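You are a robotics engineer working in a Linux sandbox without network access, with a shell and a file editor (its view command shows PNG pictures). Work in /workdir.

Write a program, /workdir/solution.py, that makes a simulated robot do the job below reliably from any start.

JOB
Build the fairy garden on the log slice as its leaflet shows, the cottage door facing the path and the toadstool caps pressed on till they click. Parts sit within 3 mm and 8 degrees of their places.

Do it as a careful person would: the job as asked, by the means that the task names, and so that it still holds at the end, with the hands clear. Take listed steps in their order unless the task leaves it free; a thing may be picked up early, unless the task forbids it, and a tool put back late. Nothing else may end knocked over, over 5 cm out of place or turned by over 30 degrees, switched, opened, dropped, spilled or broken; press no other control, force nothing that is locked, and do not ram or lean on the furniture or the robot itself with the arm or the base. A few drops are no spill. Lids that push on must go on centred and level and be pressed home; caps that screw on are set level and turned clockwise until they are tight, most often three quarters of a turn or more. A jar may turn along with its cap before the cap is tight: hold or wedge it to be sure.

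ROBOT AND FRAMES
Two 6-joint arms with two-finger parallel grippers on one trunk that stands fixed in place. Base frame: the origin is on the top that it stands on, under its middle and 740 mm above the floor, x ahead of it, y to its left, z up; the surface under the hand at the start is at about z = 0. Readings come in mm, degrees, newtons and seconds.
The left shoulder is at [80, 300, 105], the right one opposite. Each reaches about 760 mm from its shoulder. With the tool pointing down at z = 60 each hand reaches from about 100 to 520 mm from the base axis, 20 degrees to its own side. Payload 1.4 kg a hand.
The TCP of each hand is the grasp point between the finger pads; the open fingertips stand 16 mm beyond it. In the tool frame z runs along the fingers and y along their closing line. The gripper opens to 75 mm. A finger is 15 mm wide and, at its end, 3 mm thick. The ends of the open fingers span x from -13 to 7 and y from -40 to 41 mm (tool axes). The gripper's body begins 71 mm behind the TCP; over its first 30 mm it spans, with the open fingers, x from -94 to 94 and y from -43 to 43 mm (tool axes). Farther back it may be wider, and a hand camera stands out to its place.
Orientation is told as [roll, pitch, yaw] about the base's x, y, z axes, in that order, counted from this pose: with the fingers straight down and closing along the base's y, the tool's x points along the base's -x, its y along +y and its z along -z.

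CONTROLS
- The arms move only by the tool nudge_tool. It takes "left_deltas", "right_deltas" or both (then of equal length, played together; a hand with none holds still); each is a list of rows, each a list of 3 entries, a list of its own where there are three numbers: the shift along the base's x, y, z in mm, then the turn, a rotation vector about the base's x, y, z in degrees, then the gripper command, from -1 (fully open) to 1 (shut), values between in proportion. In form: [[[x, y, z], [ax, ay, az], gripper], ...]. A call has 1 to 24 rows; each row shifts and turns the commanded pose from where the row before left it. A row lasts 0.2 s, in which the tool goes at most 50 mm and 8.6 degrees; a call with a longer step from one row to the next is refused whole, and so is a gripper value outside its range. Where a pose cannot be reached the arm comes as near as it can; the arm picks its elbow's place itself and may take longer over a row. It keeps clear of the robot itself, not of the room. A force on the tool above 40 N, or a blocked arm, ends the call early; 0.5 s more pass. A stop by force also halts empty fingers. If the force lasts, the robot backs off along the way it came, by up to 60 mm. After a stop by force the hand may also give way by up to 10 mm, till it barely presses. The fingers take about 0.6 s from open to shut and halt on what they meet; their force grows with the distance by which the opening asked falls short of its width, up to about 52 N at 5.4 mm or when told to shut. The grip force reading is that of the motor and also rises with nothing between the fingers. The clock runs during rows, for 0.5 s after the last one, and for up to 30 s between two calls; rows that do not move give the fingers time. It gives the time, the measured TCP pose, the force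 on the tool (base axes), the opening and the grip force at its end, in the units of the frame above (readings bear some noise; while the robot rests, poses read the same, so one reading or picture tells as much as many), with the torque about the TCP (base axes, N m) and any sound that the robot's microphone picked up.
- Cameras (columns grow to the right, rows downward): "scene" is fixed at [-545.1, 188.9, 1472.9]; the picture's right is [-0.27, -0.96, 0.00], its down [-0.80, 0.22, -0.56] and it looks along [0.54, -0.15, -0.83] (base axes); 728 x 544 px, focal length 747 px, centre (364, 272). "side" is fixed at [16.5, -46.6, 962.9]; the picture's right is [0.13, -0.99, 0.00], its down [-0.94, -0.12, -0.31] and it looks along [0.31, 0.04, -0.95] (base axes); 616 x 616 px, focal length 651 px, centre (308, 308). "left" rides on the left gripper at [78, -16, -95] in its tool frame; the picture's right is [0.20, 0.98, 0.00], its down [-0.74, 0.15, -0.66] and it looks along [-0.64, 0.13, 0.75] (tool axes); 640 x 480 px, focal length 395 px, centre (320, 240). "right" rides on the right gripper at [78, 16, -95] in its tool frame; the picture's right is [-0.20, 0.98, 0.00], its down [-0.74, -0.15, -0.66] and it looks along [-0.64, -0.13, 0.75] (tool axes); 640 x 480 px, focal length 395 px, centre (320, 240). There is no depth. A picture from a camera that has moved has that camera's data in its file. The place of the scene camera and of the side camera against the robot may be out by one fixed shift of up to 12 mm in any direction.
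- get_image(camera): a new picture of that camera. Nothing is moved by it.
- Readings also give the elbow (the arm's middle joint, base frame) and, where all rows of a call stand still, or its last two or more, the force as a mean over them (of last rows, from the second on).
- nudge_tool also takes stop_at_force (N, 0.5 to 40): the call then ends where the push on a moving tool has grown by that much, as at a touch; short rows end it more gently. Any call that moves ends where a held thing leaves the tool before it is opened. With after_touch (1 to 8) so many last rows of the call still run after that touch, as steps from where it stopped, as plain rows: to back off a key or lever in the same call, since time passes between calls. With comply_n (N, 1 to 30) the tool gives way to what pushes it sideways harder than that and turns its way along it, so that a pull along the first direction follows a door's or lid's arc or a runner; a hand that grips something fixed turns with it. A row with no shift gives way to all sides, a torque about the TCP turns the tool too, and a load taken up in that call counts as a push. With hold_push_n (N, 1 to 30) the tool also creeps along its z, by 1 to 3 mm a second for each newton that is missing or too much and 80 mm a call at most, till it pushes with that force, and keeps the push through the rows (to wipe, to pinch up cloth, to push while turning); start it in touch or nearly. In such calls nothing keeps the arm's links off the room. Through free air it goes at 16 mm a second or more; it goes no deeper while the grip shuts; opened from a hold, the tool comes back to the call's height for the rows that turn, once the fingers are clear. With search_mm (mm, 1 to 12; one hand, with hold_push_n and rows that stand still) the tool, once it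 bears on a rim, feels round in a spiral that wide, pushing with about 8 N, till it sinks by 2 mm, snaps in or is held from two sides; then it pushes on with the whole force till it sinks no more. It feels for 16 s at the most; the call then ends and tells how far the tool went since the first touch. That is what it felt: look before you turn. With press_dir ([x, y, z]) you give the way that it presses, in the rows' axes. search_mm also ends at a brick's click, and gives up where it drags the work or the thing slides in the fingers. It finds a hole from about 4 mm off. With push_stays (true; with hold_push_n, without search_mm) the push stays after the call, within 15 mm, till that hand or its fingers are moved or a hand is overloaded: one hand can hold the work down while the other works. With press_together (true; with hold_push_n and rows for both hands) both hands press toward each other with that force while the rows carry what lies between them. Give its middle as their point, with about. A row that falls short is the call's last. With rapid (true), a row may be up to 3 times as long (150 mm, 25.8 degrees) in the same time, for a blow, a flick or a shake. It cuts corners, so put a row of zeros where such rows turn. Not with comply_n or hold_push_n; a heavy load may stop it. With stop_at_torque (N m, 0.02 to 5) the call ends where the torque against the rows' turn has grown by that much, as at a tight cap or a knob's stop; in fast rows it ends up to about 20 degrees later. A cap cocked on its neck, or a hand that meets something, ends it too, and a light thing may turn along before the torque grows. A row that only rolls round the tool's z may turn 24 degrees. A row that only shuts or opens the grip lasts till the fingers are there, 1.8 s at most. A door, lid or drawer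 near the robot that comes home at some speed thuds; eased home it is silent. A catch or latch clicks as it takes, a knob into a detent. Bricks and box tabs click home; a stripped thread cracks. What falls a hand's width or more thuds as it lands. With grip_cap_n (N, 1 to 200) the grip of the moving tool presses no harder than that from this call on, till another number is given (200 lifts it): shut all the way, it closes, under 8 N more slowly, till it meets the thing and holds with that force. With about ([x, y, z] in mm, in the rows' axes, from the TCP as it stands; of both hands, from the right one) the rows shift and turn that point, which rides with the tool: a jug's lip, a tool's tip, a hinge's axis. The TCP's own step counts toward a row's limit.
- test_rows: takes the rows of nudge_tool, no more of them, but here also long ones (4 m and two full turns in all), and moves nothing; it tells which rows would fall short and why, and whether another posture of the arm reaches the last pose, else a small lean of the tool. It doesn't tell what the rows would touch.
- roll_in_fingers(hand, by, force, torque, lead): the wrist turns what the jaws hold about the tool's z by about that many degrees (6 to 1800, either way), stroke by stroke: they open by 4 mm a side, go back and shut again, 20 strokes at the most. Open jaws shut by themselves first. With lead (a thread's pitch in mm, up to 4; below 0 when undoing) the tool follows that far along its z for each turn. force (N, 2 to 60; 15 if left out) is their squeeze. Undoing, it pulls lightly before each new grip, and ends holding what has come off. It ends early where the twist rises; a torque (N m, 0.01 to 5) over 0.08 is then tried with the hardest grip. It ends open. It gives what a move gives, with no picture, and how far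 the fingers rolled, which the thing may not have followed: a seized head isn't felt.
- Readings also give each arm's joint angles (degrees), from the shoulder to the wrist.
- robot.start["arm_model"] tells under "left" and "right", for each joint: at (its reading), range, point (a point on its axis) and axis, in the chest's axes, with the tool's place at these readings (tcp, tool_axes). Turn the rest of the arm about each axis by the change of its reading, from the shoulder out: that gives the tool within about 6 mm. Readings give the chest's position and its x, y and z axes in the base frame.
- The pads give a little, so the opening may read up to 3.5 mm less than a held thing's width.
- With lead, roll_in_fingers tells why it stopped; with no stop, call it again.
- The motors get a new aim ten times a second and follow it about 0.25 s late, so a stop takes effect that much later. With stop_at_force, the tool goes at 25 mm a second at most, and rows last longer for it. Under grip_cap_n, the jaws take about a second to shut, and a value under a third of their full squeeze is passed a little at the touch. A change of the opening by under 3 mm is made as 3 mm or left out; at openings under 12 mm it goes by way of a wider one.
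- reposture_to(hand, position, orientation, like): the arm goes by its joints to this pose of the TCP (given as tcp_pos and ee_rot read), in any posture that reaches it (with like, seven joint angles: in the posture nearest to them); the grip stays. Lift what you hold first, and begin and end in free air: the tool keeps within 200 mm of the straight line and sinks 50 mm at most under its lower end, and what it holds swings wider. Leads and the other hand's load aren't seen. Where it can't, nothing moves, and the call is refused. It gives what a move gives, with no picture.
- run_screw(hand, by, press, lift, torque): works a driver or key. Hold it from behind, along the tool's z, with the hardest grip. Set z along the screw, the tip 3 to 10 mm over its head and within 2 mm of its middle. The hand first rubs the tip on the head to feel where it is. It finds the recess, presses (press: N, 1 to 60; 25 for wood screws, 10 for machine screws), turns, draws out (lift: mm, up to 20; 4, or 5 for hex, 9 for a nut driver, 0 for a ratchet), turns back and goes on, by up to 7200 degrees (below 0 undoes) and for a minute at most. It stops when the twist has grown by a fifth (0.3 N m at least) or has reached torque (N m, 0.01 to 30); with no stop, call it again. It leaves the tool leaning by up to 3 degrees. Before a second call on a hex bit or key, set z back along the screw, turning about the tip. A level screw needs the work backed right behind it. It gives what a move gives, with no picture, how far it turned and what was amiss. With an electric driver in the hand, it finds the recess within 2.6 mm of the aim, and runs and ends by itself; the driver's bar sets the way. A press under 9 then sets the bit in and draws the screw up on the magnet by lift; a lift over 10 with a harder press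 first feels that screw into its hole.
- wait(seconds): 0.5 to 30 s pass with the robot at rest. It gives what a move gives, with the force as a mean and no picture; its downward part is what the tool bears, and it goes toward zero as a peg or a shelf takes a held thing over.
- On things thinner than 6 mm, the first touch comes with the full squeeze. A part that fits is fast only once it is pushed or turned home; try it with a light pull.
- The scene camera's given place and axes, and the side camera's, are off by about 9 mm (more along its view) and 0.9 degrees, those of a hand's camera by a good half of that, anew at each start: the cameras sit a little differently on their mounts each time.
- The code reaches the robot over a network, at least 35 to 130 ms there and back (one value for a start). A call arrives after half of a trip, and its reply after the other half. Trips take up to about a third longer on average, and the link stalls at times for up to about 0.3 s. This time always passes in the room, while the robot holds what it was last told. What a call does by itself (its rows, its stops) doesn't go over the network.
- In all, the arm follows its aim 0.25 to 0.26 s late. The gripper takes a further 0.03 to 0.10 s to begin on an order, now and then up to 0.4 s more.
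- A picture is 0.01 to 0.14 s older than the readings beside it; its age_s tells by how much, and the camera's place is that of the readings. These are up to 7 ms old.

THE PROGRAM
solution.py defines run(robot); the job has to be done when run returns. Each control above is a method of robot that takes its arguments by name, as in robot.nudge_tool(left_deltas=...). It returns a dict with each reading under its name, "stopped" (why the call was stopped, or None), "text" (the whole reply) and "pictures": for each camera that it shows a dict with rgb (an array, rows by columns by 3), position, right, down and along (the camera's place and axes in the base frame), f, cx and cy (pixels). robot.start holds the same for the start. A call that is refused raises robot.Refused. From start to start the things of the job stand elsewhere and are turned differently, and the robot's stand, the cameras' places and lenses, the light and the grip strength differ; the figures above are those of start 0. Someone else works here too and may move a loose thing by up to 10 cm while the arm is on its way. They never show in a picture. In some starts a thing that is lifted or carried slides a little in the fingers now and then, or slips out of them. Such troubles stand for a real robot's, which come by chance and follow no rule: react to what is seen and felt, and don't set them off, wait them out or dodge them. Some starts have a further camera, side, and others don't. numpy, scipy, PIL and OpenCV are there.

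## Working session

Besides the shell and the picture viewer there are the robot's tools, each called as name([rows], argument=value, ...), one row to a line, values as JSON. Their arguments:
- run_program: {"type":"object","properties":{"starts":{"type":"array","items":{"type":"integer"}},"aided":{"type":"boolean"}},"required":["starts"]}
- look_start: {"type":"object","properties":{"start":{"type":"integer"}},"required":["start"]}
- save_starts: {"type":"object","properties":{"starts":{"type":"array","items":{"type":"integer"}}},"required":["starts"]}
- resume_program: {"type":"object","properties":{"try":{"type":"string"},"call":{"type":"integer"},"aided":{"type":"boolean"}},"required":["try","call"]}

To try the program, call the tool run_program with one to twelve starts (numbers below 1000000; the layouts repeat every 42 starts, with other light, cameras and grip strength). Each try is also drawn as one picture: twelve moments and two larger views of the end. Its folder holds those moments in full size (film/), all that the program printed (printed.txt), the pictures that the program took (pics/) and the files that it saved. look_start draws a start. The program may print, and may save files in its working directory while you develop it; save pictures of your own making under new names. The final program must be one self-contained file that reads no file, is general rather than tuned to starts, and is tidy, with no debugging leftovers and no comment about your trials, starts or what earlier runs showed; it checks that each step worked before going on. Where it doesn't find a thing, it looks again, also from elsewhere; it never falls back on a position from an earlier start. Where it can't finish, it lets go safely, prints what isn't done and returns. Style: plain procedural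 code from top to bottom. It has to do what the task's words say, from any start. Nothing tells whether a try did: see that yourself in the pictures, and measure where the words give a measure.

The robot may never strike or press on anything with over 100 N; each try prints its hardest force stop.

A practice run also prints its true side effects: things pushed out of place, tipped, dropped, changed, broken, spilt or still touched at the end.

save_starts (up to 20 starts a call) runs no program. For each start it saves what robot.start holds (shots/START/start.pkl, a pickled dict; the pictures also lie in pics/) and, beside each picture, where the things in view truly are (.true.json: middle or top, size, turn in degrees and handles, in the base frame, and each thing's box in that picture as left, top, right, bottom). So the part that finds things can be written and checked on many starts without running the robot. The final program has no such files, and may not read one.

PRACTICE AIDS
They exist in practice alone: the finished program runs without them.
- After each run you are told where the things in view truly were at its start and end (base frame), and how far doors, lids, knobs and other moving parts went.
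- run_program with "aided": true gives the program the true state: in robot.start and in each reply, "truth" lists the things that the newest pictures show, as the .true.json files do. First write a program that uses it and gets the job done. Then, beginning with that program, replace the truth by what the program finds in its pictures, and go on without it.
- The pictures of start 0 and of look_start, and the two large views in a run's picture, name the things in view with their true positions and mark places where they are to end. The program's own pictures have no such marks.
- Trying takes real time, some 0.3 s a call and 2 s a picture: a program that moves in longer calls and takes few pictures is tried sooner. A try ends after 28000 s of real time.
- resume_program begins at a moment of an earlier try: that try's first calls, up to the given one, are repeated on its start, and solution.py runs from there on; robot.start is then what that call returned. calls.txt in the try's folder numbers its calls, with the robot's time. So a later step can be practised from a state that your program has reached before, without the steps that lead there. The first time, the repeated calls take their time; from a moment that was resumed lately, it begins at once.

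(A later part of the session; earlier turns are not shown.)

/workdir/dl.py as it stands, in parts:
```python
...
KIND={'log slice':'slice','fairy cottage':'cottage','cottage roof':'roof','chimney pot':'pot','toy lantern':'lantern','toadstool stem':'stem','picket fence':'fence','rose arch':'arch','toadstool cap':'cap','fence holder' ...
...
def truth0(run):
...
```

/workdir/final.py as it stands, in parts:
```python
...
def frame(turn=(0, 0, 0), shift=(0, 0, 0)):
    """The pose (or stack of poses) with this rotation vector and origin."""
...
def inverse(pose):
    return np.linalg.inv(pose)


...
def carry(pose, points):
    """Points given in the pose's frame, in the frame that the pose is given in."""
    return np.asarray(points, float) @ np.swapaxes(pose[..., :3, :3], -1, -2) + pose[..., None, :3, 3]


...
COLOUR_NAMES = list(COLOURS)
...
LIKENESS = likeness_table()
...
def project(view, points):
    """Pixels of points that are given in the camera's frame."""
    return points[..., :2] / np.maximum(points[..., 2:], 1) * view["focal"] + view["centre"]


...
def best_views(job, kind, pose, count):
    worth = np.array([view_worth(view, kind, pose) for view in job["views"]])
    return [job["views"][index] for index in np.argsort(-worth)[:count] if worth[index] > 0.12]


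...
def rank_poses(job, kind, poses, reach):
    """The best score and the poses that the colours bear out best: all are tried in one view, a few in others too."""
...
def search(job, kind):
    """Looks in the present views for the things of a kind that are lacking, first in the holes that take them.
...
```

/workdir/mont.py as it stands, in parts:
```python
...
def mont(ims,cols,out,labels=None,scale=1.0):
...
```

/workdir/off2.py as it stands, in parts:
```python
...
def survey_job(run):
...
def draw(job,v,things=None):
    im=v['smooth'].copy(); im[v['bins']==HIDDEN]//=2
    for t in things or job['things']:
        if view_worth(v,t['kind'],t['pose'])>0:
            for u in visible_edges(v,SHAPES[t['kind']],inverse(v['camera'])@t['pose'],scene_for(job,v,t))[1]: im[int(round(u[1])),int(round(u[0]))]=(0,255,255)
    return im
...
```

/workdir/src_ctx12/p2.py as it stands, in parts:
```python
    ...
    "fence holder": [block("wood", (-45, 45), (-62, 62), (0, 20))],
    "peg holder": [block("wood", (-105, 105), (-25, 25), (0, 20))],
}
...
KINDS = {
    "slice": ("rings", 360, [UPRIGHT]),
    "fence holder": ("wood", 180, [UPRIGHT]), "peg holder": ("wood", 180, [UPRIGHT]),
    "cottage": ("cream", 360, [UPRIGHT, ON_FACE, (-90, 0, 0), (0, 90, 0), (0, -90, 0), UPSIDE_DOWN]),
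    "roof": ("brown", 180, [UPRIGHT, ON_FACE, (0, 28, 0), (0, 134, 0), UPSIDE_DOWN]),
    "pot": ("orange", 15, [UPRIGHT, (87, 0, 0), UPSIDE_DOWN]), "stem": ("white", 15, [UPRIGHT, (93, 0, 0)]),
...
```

```bash
cd /workdir && cat src/p8.py && cat off2.py t20.py t42.py t43.py
```

```text
# ---------------------------------------------------------------- looking round

# Postures, high above everything, from which a hand's camera sees its side of the table.
SURVEY = np.array([(-10, -38, 91, 82, 75, 80), (-45, -33, 91, 82, 90, 90), (-50, -23, 96, 82, 35, 105),
                   (-110, -28, 96, 82, 50, 105), (-60, -38, 96, 82, 80, 102), (20, -33, 86, 82, 85, 95),
                   (30, -38, 91, 82, 100, 105), (45, -33, 91, 82, 75, 95), (60, -33, 96, 82, 65, 102),
                   (85, -38, 91, 82, 90, 95), (-20, -33, 91, 82, 105, -95)])
# The places beside the arms' feet, which those postures show least.
BLIND_SPOTS = grid([20], (-430, -160, 160, 430), [10])


def raise_arm(job, hand):
    """Takes an arm from its starting place straight up and then to its parking place."""
    joints = joints_now(job, hand)
    x, y = read_tool(hand, joints)[:2, 3]
    raised = frame(-SIDE[hand] * joints[0] * Z, (x, y, 315)) @ turned(Y, -38) @ DOWN
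    glide(job, hand, np.append(solve_joints(hand, raised)[:5], joints[5]))
    glide(job, hand, PARK)


def survey(job, scatter):
    """Takes views of the whole table, from postures that are scattered by so many degrees."""
    views = []
    for hand in HANDS:
        for number, joints in enumerate(SURVEY):
            joints = joints + job["random"].uniform(-scatter, scatter, 6) * (1, 0, 0, 0, 1, 0.5)
            (glide if number else travel)(job, hand, joints)
            views.append(take_view(job, hand))
        glide(job, hand, PARK)
    return views


def find_the_rest(job):
    """Searches the views for what is lacking, and looks closely where there are signs of it."""
    for kind in COUNTS:
        visited = []
        while True:
            leads = [lead for lead in search(job, kind) if all(length(lead - other) > 40 for other in visited)]
            if not leads or len(visited) == 3:
                break
            visited.append(leads[0])
            look_at(job, HANDS, leads[0], 260)


def find_everything(job, first):
    """Surveys the table and maps all that is on it. The first time, the cameras are studied too."""
    job["views"] = []
    views = survey(job, 0 if first else 10)
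    if first:
        for hand in HANDS:
            study_camera(job, hand)
        adjust(job)
    for view in views:
        hide_robot(job, view)
    for kind in [*COUNTS, "slice"]:
        search(job, kind)
    if lacking(job, "slice"):
        raise Setback("the log slice wasn't found")
    map_clutter(job)
    find_the_rest(job)
    if any(lacking(job, kind) for kind in SEATS):
        for spot in BLIND_SPOTS:
            look_at(job, HANDS, spot, 280)
        find_the_rest(job)
    map_clutter(job)
    say("found", [(t["kind"], middle_of(t).round().tolist()) for t in job["things"]], [k for k in COUNTS if lacking(job, k)])


def is_gone(job, thing):
    """Whether the views show that a thing has left its place. Where they are in doubt, it is looked at closely."""
    for looks in range(3):
        fits = [sight(job, view, thing) for view in best_views(job, thing["kind"], thing["pose"], 4)]
        fits = [fit for fit in fits if fit["share"] > 0.3]
        if fits: say("stock", thing["kind"], mean_quality(fits), [(round(float(f["quality"]), 2), round(float(f["share"]), 2)) for f in fits])
        if not fits or any(map(borne_out, fits)):
            return False
        if looks == 2 or sum(fit["share"] for fit in fits) > 1.8 and mean_quality(fits) < 0.1:
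            return True
        look_at(job, HANDS, middle_of(thing), 240)


def bears_a_part(job, thing):
    offsets = np.array([middle_of(other) - middle_of(thing) for other in job["things"]])
    return thing["kind"] not in TOPS and ((length(offsets[:, :2]) < 5) & (offsets[:, 2] > 15)).any()


def take_stock(job, point):
    """Looks afresh round a point, forgets the things that are no longer there and searches for them nearby.

    Loose parts right at the point may have been nudged, so they are found anew in any case."""
    job["views"] = []
    for _ in range(3):
        look_at(job, HANDS, point, 280)
    for thing in sorted(job["things"], key=lambda thing: -middle_of(thing)[2]):
        if not bears_a_part(job, thing) and is_gone(job, thing):
            reach = SHAPES[thing["kind"]]["radius"] if thing["kind"] in TOPS else 1
            job["things"] = [other for other in job["things"] if length(middle_of(other) - middle_of(thing)) > reach]
    for thing in [thing for kind in SEATS for thing in loose_things(job, kind)]:
        if length((middle_of(thing) - point)[:2]) < 30:
            forget(job, thing)
    find_the_rest(job)


def check_door(job, cottage):
    """Makes sure which wall of the cottage has the door, by looking from further sides till it shows."""
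    blue, cream = COLOUR_NAMES.index("blue"), COLOUR_NAMES.index("cream")
    for looks in range(3):
        poses = cottage["pose"] @ turned(Z, np.arange(0, 360, 90))
        doors, scores = carry(poses, grid((-4, 0, 4), [-23], (16, 22, 28))), np.array([0.2, 0, 0.1, 0])
        for view in best_views(job, "cottage", cottage["pose"], 8):
            facing = (unit(doors[:, 4] - view["camera"][:3, 3]) * poses[:, :3, 1]).sum(1)
            likeness = LIKENESS[bins_of(view, doors)].mean(1)
            scores += np.clip(2 * facing - 0.3, 0, 1) * (likeness[:, blue] - likeness[:, cream])
        best = scores.argmax()
        say("door", scores)
        if scores[best] > 0.8 or scores[(best + 2) % 4] < -1.5 and best % 2 == 0 or looks == 2:
            break
        look_at(job, HANDS, middle_of(cottage), 200, Z - poses[best, :3, 1] * (-1) ** looks)
    if best:
        forget(job, cottage)
        confirm(job, "cottage", poses[best], 5)
    for cottage in things_of(job, "cottage"):
        cottage["door seen"] = True


# ---------------------------------------------------------------- the job

# How many steps, recoveries included, may be spent on one part, and for how many a survey of the table counts.
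MOST_ROUNDS = 52
SURVEY_ROUNDS = 8


def sits_in(job, thing, seat):
    """Whether a part is in this seat. A cap is only so once it has clicked."""
    if lacking(job, "slice") or thing["kind"] == "cap" and seat not in job["pressed seats"]:
        return False
    offsets = twist(inverse(turns_of(thing["kind"], place_on(things_of(job, "slice")[0], *seat))) @ thing["pose"])
    return ((length(offsets[:, :3]) < 10) & (length(offsets[:, 3:]) < 5)).any()


def open_steps(job):
    """The kinds and seats that are still to be done, in the leaflet's order."""
    return [(kind, seat) for kind, seats in SEATS.items() for seat in seats
            if not any(sits_in(job, thing, seat) for thing in things_of(job, kind))]


def loose_things(job, kind):
    return [thing for thing in things_of(job, kind) if not any(sits_in(job, thing, seat) for seat in SEATS[kind])]


def put_aside(job):
    """Sets the load down on a free spot of the table: upright if it can stand and the grasp allows it, or else lying.

    What can't be laid down as it is held is stood up all the same, and left to tip over."""
    load = job["load"]
    kind, pose = load["kind"], tool_now(job, load["hand"]) @ load["pose"]
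    spots = list(free_spots(job, {"kind": kind, "pose": pose}, pose, 5))
    resting = np.concatenate([turns_of(kind, rest) for spot in spots for rest in rest_poses(kind, spot, 30)])
    upright = np.concatenate([frame(np.outer(range(0, 360, 30), Z), spot) for spot in spots])
    stands = UPRIGHT in KINDS[kind][2] and handiest(job, upright)[0] < 8
    put_down(job, upright if stands or handiest(job, resting)[0] == np.inf else resting)


def fetch_part(job, kind, seat):
    """Picks up the handiest part of a kind for the seat or, where that can't be done, moves it to a better place."""
    job["views"], goal, things = [], place_on(things_of(job, "slice")[0], *seat), loose_things(job, kind)
    if len(things) > 1:
        things.sort(key=lambda thing: plan_grasp(job, thing, thing["pose"], goal, {}, 5)["cost"])
    thing = things[0]
    grasp, job["focus"] = plan_move(job, thing, goal), middle_of(thing)
    if "hand" not in grasp:
        shove(job, thing)
        take_stock(job, job["focus"])
        return
    say("plan", middle_of(thing), grasp["hand"], grasp["cost"], grasp["width"], np.degrees(np.arcsin(-grasp["tool"][2, 0])), twist(grasp["skew"])[:3], grasp["goal"] is goal)
    pick_up(job, thing, grasp)
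    if grasp["goal"] is not goal and kind in SOCKETS["fence holder"] and grasp["goal"][2, 2] > 0.99:
        let_go(job, insert(job, grasp["goal"], things_of(job, "fence holder")[0]))
    elif grasp["goal"] is not goal:
        put_down(job, turns_of(kind, grasp["goal"]))


def fit_part(job, kind, seat):
    """Puts the part that is held into the seat."""
    base = things_of(job, ENTRIES[kind][1])[0]
    goal = place_on(things_of(job, "slice")[0], *seat)
    if base["kind"] != "slice":
        goal = shifted((goal - base["pose"])[2, 3] * Z) @ base["pose"]
    pose = insert(job, goal, base)
    job["pressed seats"].add(seat)
    let_go(job, pose)


def do_step(job, kind, seat):
    """Does the next thing that it takes to get a part of this kind into the seat."""
    say("======", kind, seat)
    cottages = [cottage for cottage in things_of(job, "cottage") if "door seen" not in cottage]
    if job["load"] and (job["load"]["kind"] != kind or job["load"]["setbacks"] >= MOST_SETBACKS):
        put_aside(job)
    elif lacking(job, "slice") or not (job["load"] or loose_things(job, kind)):
        job["rounds"][len(job["pressed seats"])] += SURVEY_ROUNDS
        find_everything(job, not job["landmarks"])
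        if lacking(job, "slice") or not (job["load"] or loose_things(job, kind)) and lacking(job, kind):
            raise Setback(f"a {kind} wasn't found")
    elif job["load"]:
        fit_part(job, kind, seat)
    elif cottages:
        check_door(job, cottages[0])
    else:
        fetch_part(job, kind, seat)


def back_off(job):
    """After a setback: lifts the hand that was at work as far as it goes, and marks its posture as one to avoid."""
    if job["load"]:
        job["load"]["setbacks"] += 1
    for hand in HANDS:
        job["shunned"][hand].append(joints_now(job, hand))
        if tool_now(job, hand)[2, 3] < 170:
            with contextlib.suppress(Setback):
                rise(job, hand)


def clear_hands(job):
    """Sets down what is still held and parks the arms."""
    for _ in range(4):
        try:
            if job["load"]:
                put_aside(job)
            travel(job, "left", PARK)
            return
        except Setback as setback:
            print("Setback:", setback)
            back_off(job)


def run(robot):
    job = {"robot": robot, "reply": robot.start, "random": np.random.default_rng(0), "clicks": 0,
           "errors": {hand: USUAL_ERRORS.copy() for hand in HANDS},
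           "usual errors": {hand: USUAL_ERRORS.copy() for hand in HANDS},
           "asked opening": {hand: 75 for hand in HANDS},
           "shunned": {hand: [] for hand in HANDS}, "refused": {hand: [] for hand in HANDS},
           "views": [], "sightings": [], "landmarks": [], "things": [], "clutter": np.zeros((0, 3)),
           "greys": {}, "load": None, "focus": None, "pressed seats": set(), "rounds": collections.Counter()}
    JOB[:] = [job]
    rounds, to_raise, shaken, checked = job["rounds"], list(HANDS), False, False
    while rounds[len(job["pressed seats"])] < MOST_ROUNDS and (open_steps(job) or not checked):
        rounds[len(job["pressed seats"])] += 1
        try:
            if to_raise:
                raise_arm(job, to_raise.pop(0))
            elif shaken:
                take_stock(job, job["focus"])
                shaken = False
            elif open_steps(job):
                checked = False
                do_step(job, *open_steps(job)[0])
            else:
                take_stock(job, middle_of(things_of(job, "slice")[0]))
                checked = True
        except Setback as setback:
            say("SETBACK", setback)
            print("Setback:", setback)
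            back_off(job)
            shaken = job["focus"] is not None and (shaken or not isinstance(setback, NoWay))
    clear_hands(job)
    print("Not done: " + ", ".join(kind for kind, _ in open_steps(job)) if open_steps(job) else "The garden is built.")
import time,sys,os,copy
os.environ['OPENBLAS_NUM_THREADS']='1'
for f in('p1','p1b','p2','p3','p4','p5','p6','p7','p8'):
    if os.path.exists(f'src/{f}.py'): exec(compile(open(f'src/{f}.py').read(),f'src/{f}.py','exec'))
cv2.setNumThreads(1)
np.set_printoptions(suppress=True,linewidth=200,precision=2)
from dl import *; from mont import mont
VERB=True
def say(*a):
    if VERB: print(*[np.round(x, 2).tolist() if isinstance(x, (np.ndarray, float, np.floating)) else x for x in a])
class One:
    def get_image(s,camera): return s.r
    def wait(s,seconds): return s.job['reply']
    def test_rows(s,**k): return {'text':'every row is in reach'}
def survey_job(run):
    st,log=load(run); R=One(); job=R.job=dict(robot=R,reply=st,errors={h:USUAL_ERRORS.copy() for h in HANDS},views=[],landmarks=[],things=[],sightings=[],load=None,shunned={h:[] for h in HANDS},clicks=0,refused={h:[] for h in HANDS},greys={},focus=None,clutter=np.zeros((0,3)),random=np.random.default_rng(0)); job['usual errors']={h:USUAL_ERRORS.copy() for h in HANDS}
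    for n,k,r in log:
        if n=='get_image':
            R.r=r; take_view(job,k['camera'])
            if len(job['views'])==22: break
        elif 'left_tcp_pos' in r: job['reply']=r
    for h in HANDS: study_camera(job,h)
    adjust(job)
    for v in job['views']: hide_robot(job,v)
    return job
def compare(job,run):
    T=truth0(run); A=[];Bq=[];out=[]; used=set()
    for t in job['things']:
        c=[(length(np.array(u['centre'][:2])-middle_of(t)[:2]),i) for i,u in enumerate(T) if KIND[u['name']]==t['kind']]
        if c and min(c)[0]<30: used.add(min(c)[1]); A.append((t,T[min(c)[1]]))
        else: out.append('FALSE %s %s'%(t['kind'],middle_of(t).round()))
    out+=['MISS %s %s'%(u['name'],u['centre']) for i,u in enumerate(T) if i not in used]
    if len(A)>2:
        a=np.array([middle_of(t)[:2] for t,u in A])@[1,1j]; b=np.array([u['centre'][:2] for t,u in A])@[1,1j]; r=((b-b.mean())*np.conj(a-a.mean())).sum(); r/=abs(r); e=abs((a-a.mean())*r-(b-b.mean()))
        for (t,u),x in zip(A,e):
            tilt=angle_between(t['pose'][:3,2],Z); per=KINDS[t['kind']][1]; dy=(twist(t['pose'])[2]+np.degrees(np.angle(r))-u['yaw']+per/2)%per-per/2
            if abs(tilt-u['tilt'])>10 or (per>15 and abs(dy)>4) or x>4 or abs(middle_of(t)[2]-u['centre'][2])>5: out.append('OFF %s d%.1f tilt %d/%d dyaw %d z %d'%(t['kind'],x,tilt,u['tilt'],dy,middle_of(t)[2]))
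        out.insert(0,'gauge %.1f %.2f err %.1f/%.1f'%(abs(a.mean()-b.mean()),np.degrees(np.angle(r)),np.median(e),e.max()))
    return out
def draw(job,v,things=None):
    im=v['smooth'].copy(); im[v['bins']==HIDDEN]//=2
    for t in things or job['things']:
        if view_worth(v,t['kind'],t['pose'])>0:
            for u in visible_edges(v,SHAPES[t['kind']],inverse(v['camera'])@t['pose'],scene_for(job,v,t))[1]: im[int(round(u[1])),int(round(u[0]))]=(0,255,255)
    return im
def topmap(job):
    im=np.zeros((len(MAP_X)//2+1,len(MAP_Y)//2+1,3),np.uint8)
    ix=lambda P:(np.clip(((P[:,0]-MAP_X[0])/10+.5).astype(int),0,len(im)-1),np.clip(((P[:,1]-MAP_Y[0])/10+.5).astype(int),0,im.shape[1]-1))
    im[ix(job['bare cells'])]=(0,60,0)
    C=job['clutter']; C=C[np.argsort(C[:,2])]; im[ix(C)]=cv2.applyColorMap(np.uint8(np.clip(30+C[:,2]*.6,0,255))[:,None],cv2.COLORMAP_JET)[:,0,::-1]
    for t in job['things']: im[ix(carry(t['pose'],SHAPES[t['kind']]['skin']))]=255
    im[ix(np.array([SHOULDER['left'],SHOULDER['right'],(0,0,0)]))]=(255,0,255)
    return cv2.resize(im[::-1,::-1],None,fx=3,fy=3,interpolation=0)
if __name__=='__main__':
    VERB=len(sys.argv)==2
    for s in sys.argv[1:]:
        t0=time.time(); run='011_start'+s; job=survey_job(run)
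        search(job,COUNTS); t1=time.time(); map_clutter(job)
        print(s,'%.0fs %.1fs'%(t1-t0,time.time()-t1),len(job['sightings']),len(job['clutter']),np.percentile(length(misfits_of(job)),[50,90]).round(1),compare(job,run),flush=True)
        job['robot']=None; pickle.dump(job,open(f'v/job{s}.pkl','wb'))
import off2; from off2 import *
off2.VERB=False
for run in sys.argv[1:]:
    t0=time.time(); job=survey_job(run); Q=[]
    off2.say=lambda *a:Q.append(a)
    for k in COUNTS: search(job,k)
    map_clutter(job)
    print(run,'%.0fs'%(time.time()-t0),len(job['sightings']),len(job['clutter']),len(job['bare cells']),compare(job,run),[(a[1][:5],round(float(a[3]),2)) for a in Q if a[0]=='confirm'],flush=True)
"""Caches survey jobs (views with bins only): t42.py part"""
import off2; from off2 import *
import zlib
off2.VERB=False
runs={}
for d in sorted(glob.glob('runs/02[1268]_start*')+glob.glob('runs/027_start8*')+glob.glob('runs/019_start*')+glob.glob('runs/018_start*')+glob.glob('runs/029_start*')): runs[int(d.split('start')[1])%42]=d[5:]
R=sorted(set(runs.values())|{d[5:] for d in glob.glob('runs/02[1-9]_start*') if int(d.split('start')[1])%42 in (4,19,22,37,38,24,27,35)})
print(len(R))
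os.makedirs('v/sv',exist_ok=True)
for run in R[int(sys.argv[1])::2]:
    if os.path.exists(f'v/sv/{run}.pkl'): continue
    try: job=survey_job(run)
    except Exception as e: print(run,'ERR',e); continue
    for k in [*COUNTS,'slice']: search(job,k)
    print(run,[x for x in compare(job,run) if 'holder' not in x and 'dyaw -179' not in x and 'dyaw 179' not in x],[k for k in COUNTS if lacking(job,k)],flush=True)
    job['robot']=None
    for v in job['views']: v['smooth']=v['smooth'].shape; v.pop('slopes',None)
    open(f'v/sv/{run}.pkl','wb').write(zlib.compress(pickle.dumps(job),1))
"""Rank of the true things among likely spots, for variants"""
import off2; from off2 import *
import zlib
off2.VERB=False
def loadsv(run):
    job=pickle.loads(zlib.decompress(open(f'v/sv/{run}.pkl','rb').read()))
    for v in job['views']: v['smooth']=np.zeros(v['smooth'],np.uint8)
    return job
def blobs_for(job,kind,heights,hide_known=True):
    shape, colour = SHAPES[kind], COLOUR_NAMES.index(KINDS[kind][0])
    ground = CELLS + np.outer(ground_levels(job), Z)
    known = [thing for thing in job["things"] if kind in TOPS or thing["kind"] not in TOPS]
    views=[{**view, "bins": np.where(covered_by(view, known), HIDDEN, view["bins"])} for view in job['views']]
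    out=[]
    for h in heights:
        bins = np.array([bins_of(view, ground + h * Z) for view in views])
        seen = bins != HIDDEN
        share = np.float32((LIKENESS[bins, colour] + seen).sum(0) / (2 * seen.sum(0) + 1)).reshape(len(MAP_X), -1)
        size = np.sqrt(np.ptp(shape["corners"][:, :2], axis=0).prod()) / 3 / CELL
        out.append(cv2.GaussianBlur(share, (0, 0), size) - cv2.GaussianBlur(share, (0, 0), 2.5 * size))
    return ground,size,out
def peaks_of(ground,size,blobs,mask=None):
    ok=(blobs >= cv2.dilate(blobs, np.ones((2 * int(size) + 5,) * 2))) & (blobs > 0.04)
    if mask is not None: ok&=mask.reshape(ok.shape)
    peaks = np.flatnonzero(ok); peaks=peaks[np.argsort(-blobs.ravel()[peaks])]
    return ground[peaks],blobs.ravel()[peaks]
if __name__=='__main__':
  reach=(length(CELLS)>60)&(np.min([length(CELLS-s) for s in SHOULDER.values()],0)<800)
  for f in sorted(glob.glob('v/sv/*.pkl')):
    run=os.path.basename(f)[:-4]; job=loadsv(run); allthings=job['things']; T=truth0(run); line=[]
    for kind in sys.argv[1].split(','):
        order=list(COUNTS); job['things']=[t for t in allthings if order.index(t['kind'])<order.index(kind)]
        mid=min(SHAPES[kind]['middle'][2]+5,36)
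        ground,size,(A,B)=blobs_for(job,kind,(mid,12))
        tr=[t for t in T if KIND[t['name']]==kind and t['centre'][2]<45]
        for t in tr:
            res=[]
            for blobs,mask in ((A,None),(A,reach),(np.maximum(A,B),reach),(B,reach)):
                P,s=peaks_of(ground,size,blobs,mask); d=length(P[:,:2]-t['centre'][:2]); i=np.flatnonzero(d<26)
                res.append((int(i[0]),round(float(s[i[0]]),2),int(d[i[0]])) if len(i) else None)
            if any(r is None or r[0]>COUNTS[kind]+1 for r in res): line.append((kind,t['centre'],t['tilt'],res))
    for l in line: print(run,*l,flush=True)
```

```bash
cd /workdir && cat src/p1b.py | cut -c1-160 | head -90; cat pv.py; ls runs/031_start210017/pics | head -40
```

```text
# ---------------------------------------------------------------- colours

# Means and spreads of log(red / green), log(blue / green) and log brightness, counted from the table's own.
COLOURS = {
    "table": (0, 0, -0.15, 0.03, 0.03, 0.35), "grey": (0.14, 0.17, -0.65, 0.04, 0.07, 0.4),
    "white": (0.16, 0.12, 0.25, 0.04, 0.05, 0.35), "stone": (0.14, 0.18, 0.15, 0.04, 0.05, 0.25),
    "wood": (0.3, -0.07, 0.25, 0.05, 0.05, 0.35), "rings": (0.3, -0.13, 0.3, 0.06, 0.05, 0.25),
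    "bark": (0.28, 0, -0.45, 0.04, 0.06, 0.5), "dark": (0.43, -0.27, -0.8, 0.1, 0.18, 0.45),
    "leaf": (0.06, -0.55, -0.55, 0.12, 0.22, 0.45), "cream": (0.19, -0.01, 0.15, 0.035, 0.045, 0.4),
    "shade": (0.24, -0.05, -0.55, 0.035, 0.055, 0.35), "blue": (-0.2, 0.55, -0.5, 0.2, 0.15, 0.4),
    "yellow": (0.27, -0.48, 0.05, 0.05, 0.12, 0.35), "brown": (0.48, -0.02, -0.35, 0.05, 0.04, 0.35),
    "orange": (0.71, -0.2, -0.4, 0.09, 0.09, 0.35), "red": (0.95, 0.07, -0.25, 0.28, 0.08, 0.45),
    "black": (0.18, 0.12, -0.8, 0.1, 0.1, 0.3), "green": (-0.28, -0.22, -0.4, 0.16, 0.12, 0.35),
}
COLOUR_NAMES = list(COLOURS)
STONE, WHITE = COLOUR_NAMES.index("stone"), COLOUR_NAMES.index("white")
RAGGED = ("bark", "rings", "leaf")
BIN_LOW, BIN_STEP, BIN_COUNTS = np.array([-0.6, -0.9, -2]), np.array([0.025, 0.025, 0.25]), np.array([76, 64, 12])


def likeness_table():
    """For each bin of colour space and each colour, from -1 (unlike) to 1 (as like as any other colour)."""
    values = np.array(list(COLOURS.values()))
    bins = BIN_LOW + BIN_STEP * (grid(*map(range, BIN_COUNTS)) + 0.5)
    unlikeness = (((bins[:, None] - values[:, :3]) / values[:, 3:]) ** 2).sum(-1) / 2
    excess = unlikeness - np.minimum(unlikeness.min(1, keepdims=True), 4)
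    return np.vstack([np.clip(2 - excess / 1.5, -1, 1), np.zeros(len(values))]).astype(np.float32)


LIKENESS = likeness_table()
HIDDEN = len(LIKENESS) - 1


def colour_features(smooth):
    return np.log(smooth + 6.0, dtype=np.float32) @ np.float32([[1, 0, 1 / 3], [-1, -1, 1 / 3], [0, 1, 1 / 3]])


def colour_bins(smooth, grey):
    """Each pixel's bin of colour space, counted from the table. The fingers' grey tells which pixels show that."""
    features, expected = colour_features(smooth), grey - COLOURS["grey"][:3]
    few = features[::5, ::5].reshape(-1, 3)
    table = few[(length((few - expected)[:, :2]) < 0.1) & (few[:, 2] > expected[2] - 1.1)]
    lowest = np.median(np.vstack([table, np.tile(expected, (150, 1))]), 0) + BIN_LOW
    steps = np.clip((features - np.float32(lowest)) / np.float32(BIN_STEP), 0, BIN_COUNTS - 1).astype(np.uint16)
    return steps @ np.uint16([BIN_COUNTS[1] * BIN_COUNTS[2], BIN_COUNTS[2], 1])
"""Plain pictures: pv.py run i,j,k [scale]"""
from fv import *
F=files(sys.argv[1]); 
if len(sys.argv)<3: print({k:v.split('_')[-1][:1] for k,v in F.items()}); sys.exit()
idx=[int(x) for x in sys.argv[2].split(',')]
mont([np.ascontiguousarray(cv2.imread(F[i])[...,::-1]) for i in idx],min(len(idx),3 if len(idx)!=4 else 2),'v/a.png',idx,float(sys.argv[3]) if len(sys.argv)>3 else .7)
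000_left.json
000_left.png
000_right.json
000_right.png
000_scene.json
000_scene.png
000_side.json
000_side.png
010_left.json
010_left.png
014_left.json
014_left.png
017_left.json
017_left.png
021_left.json
021_left.png
025_left.json
025_left.png
029_left.json
029_left.png
032_left.json
032_left.png
036_left.json
036_left.png
039_left.json
039_left.png
043_left.json
043_left.png
049_left.json
049_left.png
055_right.json
055_right.png
059_right.json
059_right.png
062_right.json
062_right.png
066_right.json
066_right.png
070_right.json
070_right.png
```

```bash
cd /workdir && cat > t46.py <<'EOF'
import off2; from off2 import *
off2.VERB=False
run=sys.argv[1]; job=survey_job(run)
for k in ('slice','fence holder'): search(job,k)
T=truth0(run); 
for u in T: print(u['name'],u['centre'],u['yaw'],u['tilt'])
u=[u for u in T if KIND[u['name']]=='peg holder'][0]
pose=frame(u['yaw']*Z,(*u['centre'][:2],0))
V=best_views(job,'peg holder',pose,4); ims=[]
for v in V:
    im=draw(job,v,[{'kind':'peg holder','pose':pose}]); c=project(v,carry(inverse(v['camera']),[pose[:3,3]]))[0].astype(int)
    L=LIKENESS[v['bins'],COLOUR_NAMES.index(KINDS['peg holder'][0])]; g=np.uint8((L+1)*127)[...,None].repeat(3,2)
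    x0,y0=np.clip(c[0]-140,0,360),np.clip(c[1]-110,0,260)
    ims+= [im[y0:y0+220,x0:x0+280], g[y0:y0+220,x0:x0+280]]
mont([np.ascontiguousarray(i) for i in ims],4,'v/a.png',range(len(ims)),1.3)
print(KINDS['peg holder'], rank_poses(job,'peg holder',[pose],10)[0])
import pickle; job['robot']=None; pickle.dump(job,open('v/j17.pkl','wb'))
EOF
python3 t46.py 031_start210017; grep -n "peg holder" src/p2.py
```

```text
log slice [387.0, 129.0, 23.0] 137.0 0
fairy cottage [134.0, 176.0, 30.0] 55.0 0
cottage roof [112.0, 32.0, 19.0] -40.0 0
chimney pot [688.0, 456.0, 17.0] 160.0 0
toy lantern [588.0, 457.0, 49.0] -135.0 0
toadstool stem [431.0, 404.0, 24.0] -89.0 0
toadstool stem [356.0, 502.0, 24.0] 136.0 0
toadstool stem [260.0, 310.0, 24.0] 91.0 0
picket fence [185.0, -38.0, 31.0] -114.0 0
picket fence [225.0, -57.0, 31.0] -114.0 0
rose arch [265.0, -75.0, 50.0] -114.0 0
toadstool cap [552.0, 205.0, 10.0] -91.0 0
toadstool cap [663.0, 234.0, 10.0] 170.0 0
toadstool cap [764.0, 423.0, 10.0] 33.0 0
peg holder [528.0, 398.0, 10.0] -135.0 0
fence holder [225.0, -57.0, 10.0] -114.0 0
('wood', 180, [(0, 0, 0)]) 0.30367495226095387
146:    "peg holder": [block("wood", (-105, 105), (-25, 25), (0, 20))],
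148:SKIN_STEPS = {"slice": 5, "fence holder": 5, "peg holder": 5, "cottage": 3.5, "roof": 3.5}
155:    "fence holder": ("wood", 180, [UPRIGHT]), "peg holder": ("wood", 180, [UPRIGHT]),
163:COUNTS = {"slice": 1, "fence holder": 1, "peg holder": 1, "cottage": 1, "roof": 1, "fence": 2, "arch": 1, "stem": 3,
166:TOPS = {"slice": 38, "fence holder": 20, "peg holder": 20}
168:           "peg holder": {kind: [(x, 0, 9.5, 0) for x in range(-84, 85, 42)] for kind in ("lantern", "pot")}}
```

View /workdir/v/a.png

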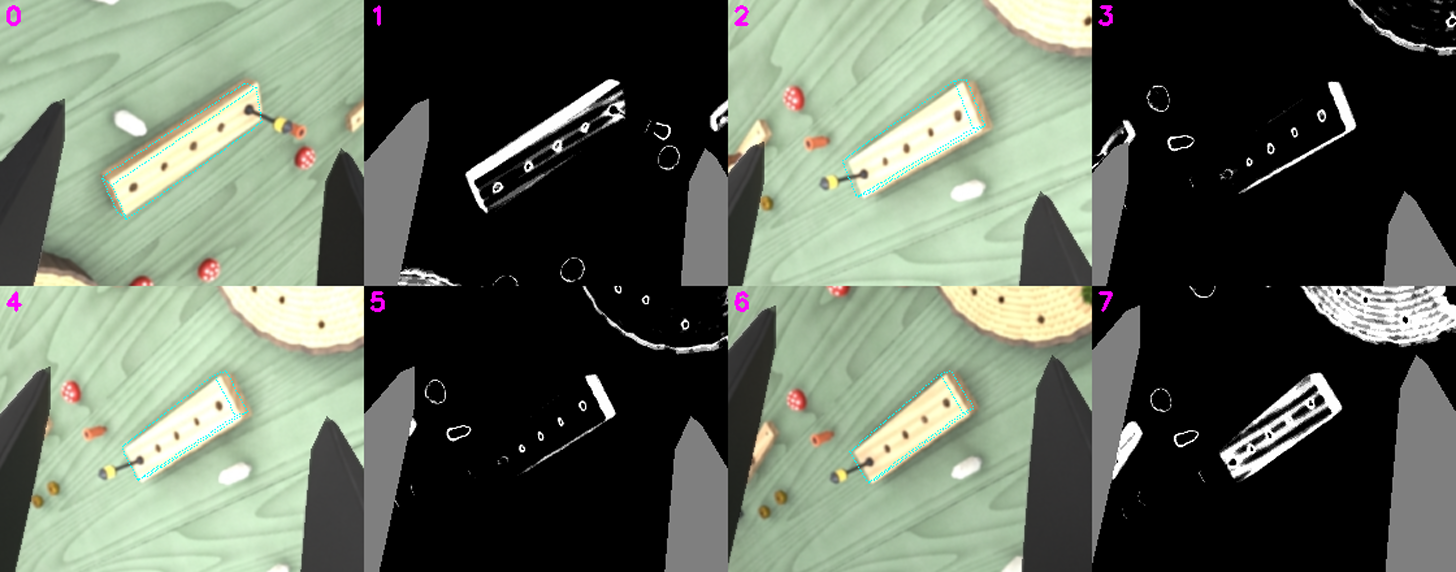

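```bash
cd /workdir && cat > t47.py <<'EOF'
import glob,cv2,numpy as np,os
out=[]
seen=set()
for d in sorted(glob.glob('runs/0[12]*_start*')+glob.glob('runs/03*_start*')):
    s=d.split('start')[1]
    if s in seen: continue
    r=[]
    for h in ('left','right'):
        F=sorted(glob.glob(d+f'/pics/*_{h}.png'))[1:12]
        if len(F)<11: break
        I=np.array([cv2.imread(f)[::3,::3,::-1] for f in F])
        r.append(((I[...,0]>=250).mean(),(I[...,1]>=250).mean(),(I[...,2]>=250).mean(),np.median(I[:,:100,:,1])))
    if len(r)==2:
        seen.add(s); out.append((max(r[0][0],r[1][0]),d[5:],np.round(r,3).tolist()))
out.sort(reverse=True)
for o in out[:22]: print(o[1],o[2])
print(len(out),np.percentile([o[0] for o in out],[10,25,50,75,90]).round(4))
EOF
python3 t47.py; grep -n "def match_colours" -A48 src/p3.py; grep -n "def colours_agree" -A14 src/p3.py; grep -n "LIKENESS\|STONE\|WHITE" src/p*.py | cut -c1-170
```

```text
010_start6 [[0.148, 0.05, 0.028, 152.0], [0.013, 0.01, 0.017, 129.0]]
031_start210019 [[0.138, 0.122, 0.098, 170.0], [0.0, 0.0, 0.0, 123.0]]
031_start210017 [[0.13, 0.121, 0.076, 200.0], [0.007, 0.009, 0.009, 146.0]]
026_start700040 [[0.019, 0.007, 0.006, 144.0], [0.118, 0.002, 0.0, 143.0]]
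019_start20 [[0.108, 0.091, 0.07, 161.0], [0.002, 0.0, 0.0, 133.0]]
018_start18 [[0.001, 0.0, 0.0, 117.0], [0.1, 0.058, 0.046, 156.0]]
014_start5 [[0.073, 0.024, 0.008, 148.0], [0.093, 0.029, 0.016, 160.0]]
011_start17 [[0.089, 0.045, 0.034, 164.0], [0.0, 0.001, 0.001, 129.0]]
015_start12 [[0.087, 0.048, 0.034, 159.0], [0.0, 0.0, 0.0, 120.0]]
015_start9 [[0.084, 0.075, 0.065, 159.0], [0.016, 0.004, 0.004, 142.0]]
022_start420021 [[0.014, 0.006, 0.003, 153.0], [0.083, 0.019, 0.012, 157.0]]
018_start41 [[0.0, 0.004, 0.006, 129.0], [0.078, 0.055, 0.043, 165.0]]
010_start4 [[0.075, 0.062, 0.048, 122.0], [0.001, 0.0, 0.0, 138.0]]
022_start420003 [[0.071, 0.06, 0.061, 152.0], [0.009, 0.002, 0.003, 146.0]]
026_start840005 [[0.004, 0.002, 0.002, 135.0], [0.071, 0.051, 0.03, 140.0]]
021_start39 [[0.071, 0.067, 0.063, 161.0], [0.01, 0.001, 0.0, 144.0]]
022_start420027 [[0.068, 0.056, 0.035, 141.0], [0.048, 0.033, 0.027, 136.0]]
028_start840029 [[0.067, 0.068, 0.045, 151.0], [0.003, 0.003, 0.002, 142.0]]
027_start840016 [[0.066, 0.065, 0.061, 150.0], [0.001, 0.0, 0.0, 123.0]]
031_start630012 [[0.064, 0.054, 0.048, 150.0], [0.063, 0.014, 0.015, 148.0]]
029_start840040 [[0.06, 0.025, 0.006, 133.0], [0.027, 0.028, 0.014, 125.0]]
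028_start840025 [[0.059, 0.038, 0.024, 137.0], [0.011, 0.01, 0.01, 136.0]]
123 [0.002  0.0067 0.0161 0.0464 0.0745]
29:def match_colours(view, shape, pose, others, reach):
30-    """Slides the shape across the picture, by up to reach mm, to where the colours bear it out best.
31-
32-    Poses are in the camera's frame. Gives the score (1 at best, 0 for nothing there), the share of the shape that
33-    is in sight, and the pose."""
34-    corners = np.clip(project(view, carry(pose, shape["corners"])), -150, 2 * view["centre"] + 150)
35-    step = max(1, np.sqrt(np.ptp(corners, axis=0).prod()) / np.clip(shape["radius"] / 3, 18, 40))
36-    spans = [np.arange(values.min() - 2 * step, values.max() + 3 * step, step) for values in corners.T]
37-    pixels = grid(*spans)
38-    rays = rays_through(view, pixels)
39-    depth, owner, colour, _ = cast([(shape, pose)], rays)
40-    other_depth, _, other_colour, _ = cast(others, rays)
41-    counts = np.bincount(colour[owner == 0], minlength=1)
42-    inside = (owner == 0) & (depth < other_depth) & ((other_colour != STONE) | (colour != WHITE))
43-    around = cv2.dilate(np.uint8(inside).reshape(len(spans[0]), -1), np.ones((5, 5))).ravel() > 0
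44-    around &= (owner < 0) & (other_colour != counts.argmax())
45-    if inside.sum() < 5:
46-        return 0, 0, pose
47-    weights = np.append(counts[colour[inside]] ** -0.5 / np.sqrt(counts).sum(),
48-                        np.full(around.sum(), -inside.sum() / counts.sum() / (around.sum() + 1))) / 2
49-    colours = np.append(colour[inside], np.full(around.sum(), counts.argmax()))
50-    pixels = np.concatenate([pixels[inside], pixels[around]])
51-    scale = carry(pose, [shape["middle"]])[0, 2] / view["focal"]
52-    slide, span = np.zeros(2), reach / scale
53-    while True:
54-        slides = slide + grid(range(-4, 5), range(-4, 5)) * span / 4
55-        bins = bins_at(view, pixels + slides[:, None])
56-        scores = LIKENESS[bins, colours] @ weights
57-        best = np.argmax(scores - 0.04 * (length(slides) * scale / reach) ** 2)
58-        slide, span = slides[best], span / 2
59-        if span < max(2.4, step):
60-            return scores[best], (bins[best] != HIDDEN) @ abs(weights), shifted((*slide * scale, 0)) @ pose
61-
62-
63-def colours_agree(view, shape, pose, others):
64-    """How well the colours bear out the part of a shape that is in sight, and that part's share."""
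65-    score, share, _ = match_colours(view, shape, pose, others, 0.01)
66-    return score / (share + 0.02), share
67-
68-
69-def visible_edges(view, shape, pose, others):
70-    """Points on the edges that the shape shows: in the camera's frame, as pixels, the ways across, the colours."""
71-    facing = (shape["sides"] @ (inverse(pose)[:3, 3] - shape["ends"][:, 0])[..., None])[..., 0] > 0
72-    sharp = (shape["sides"][:, 0] * shape["sides"][:, 1]).sum(1) < 0.8
73-    ends = carry(pose, shape["ends"][(facing.sum(1) == 1) | (facing.all(1) & sharp)])
74-    places = project(view, ends) / view["centre"] - 1
75-    ends = ends[(places.min(1) < 1).all(1) & (places.max(1) > -1).all(1) & (ends[..., 2].min(1) > 15)]
76-    runs = np.diff(project(view, ends), axis=1)[:, 0]
77-    reached = np.append(0, np.cumsum(np.minimum(length(runs), 600)))
63:def colours_agree(view, shape, pose, others):
64-    """How well the colours bear out the part of a shape that is in sight, and that part's share."""
65-    score, share, _ = match_colours(view, shape, pose, others, 0.01)
66-    return score / (share + 0.02), share
67-
68-
69-def visible_edges(view, shape, pose, others):
70-    """Points on the edges that the shape shows: in the camera's frame, as pixels, the ways across, the colours."""
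71-    facing = (shape["sides"] @ (inverse(pose)[:3, 3] - shape["ends"][:, 0])[..., None])[..., 0] > 0
72-    sharp = (shape["sides"][:, 0] * shape["sides"][:, 1]).sum(1) < 0.8
73-    ends = carry(pose, shape["ends"][(facing.sum(1) == 1) | (facing.all(1) & sharp)])
74-    places = project(view, ends) / view["centre"] - 1
75-    ends = ends[(places.min(1) < 1).all(1) & (places.max(1) > -1).all(1) & (ends[..., 2].min(1) > 15)]
76-    runs = np.diff(project(view, ends), axis=1)[:, 0]
77-    reached = np.append(0, np.cumsum(np.minimum(length(runs), 600)))
src/p1b.py:18:STONE, WHITE = COLOUR_NAMES.index("stone"), COLOUR_NAMES.index("white")
src/p1b.py:32:LIKENESS = likeness_table()
src/p1b.py:33:HIDDEN = len(LIKENESS) - 1
src/p3.py:42:    inside = (owner == 0) & (depth < other_depth) & ((other_colour != STONE) | (colour != WHITE))
src/p3.py:56:        scores = LIKENESS[bins, colours] @ weights
src/p3.py:102:        agreement *= np.where(colour < 0, 1, 0.7 + 0.3 * LIKENESS[side, colour])
src/p5.py:85:    features, likeness = colour_features(view["smooth"]), LIKENESS[:, COLOUR_NAMES.index("grey")]
src/p5.py:298:        share = np.float32((LIKENESS[bins, colour] + seen).sum(0) / (2 * seen.sum(0) + 1)).reshape(blobs.shape)
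src/p5.py:446:        bare = np.uint8(cv2.blur(LIKENESS[view["bins"], COLOUR_NAMES.index("table")], (5, 5)) > 0.3)
src/p8.py:114:            likeness = LIKENESS[bins_of(view, doors)].mean(1)
```

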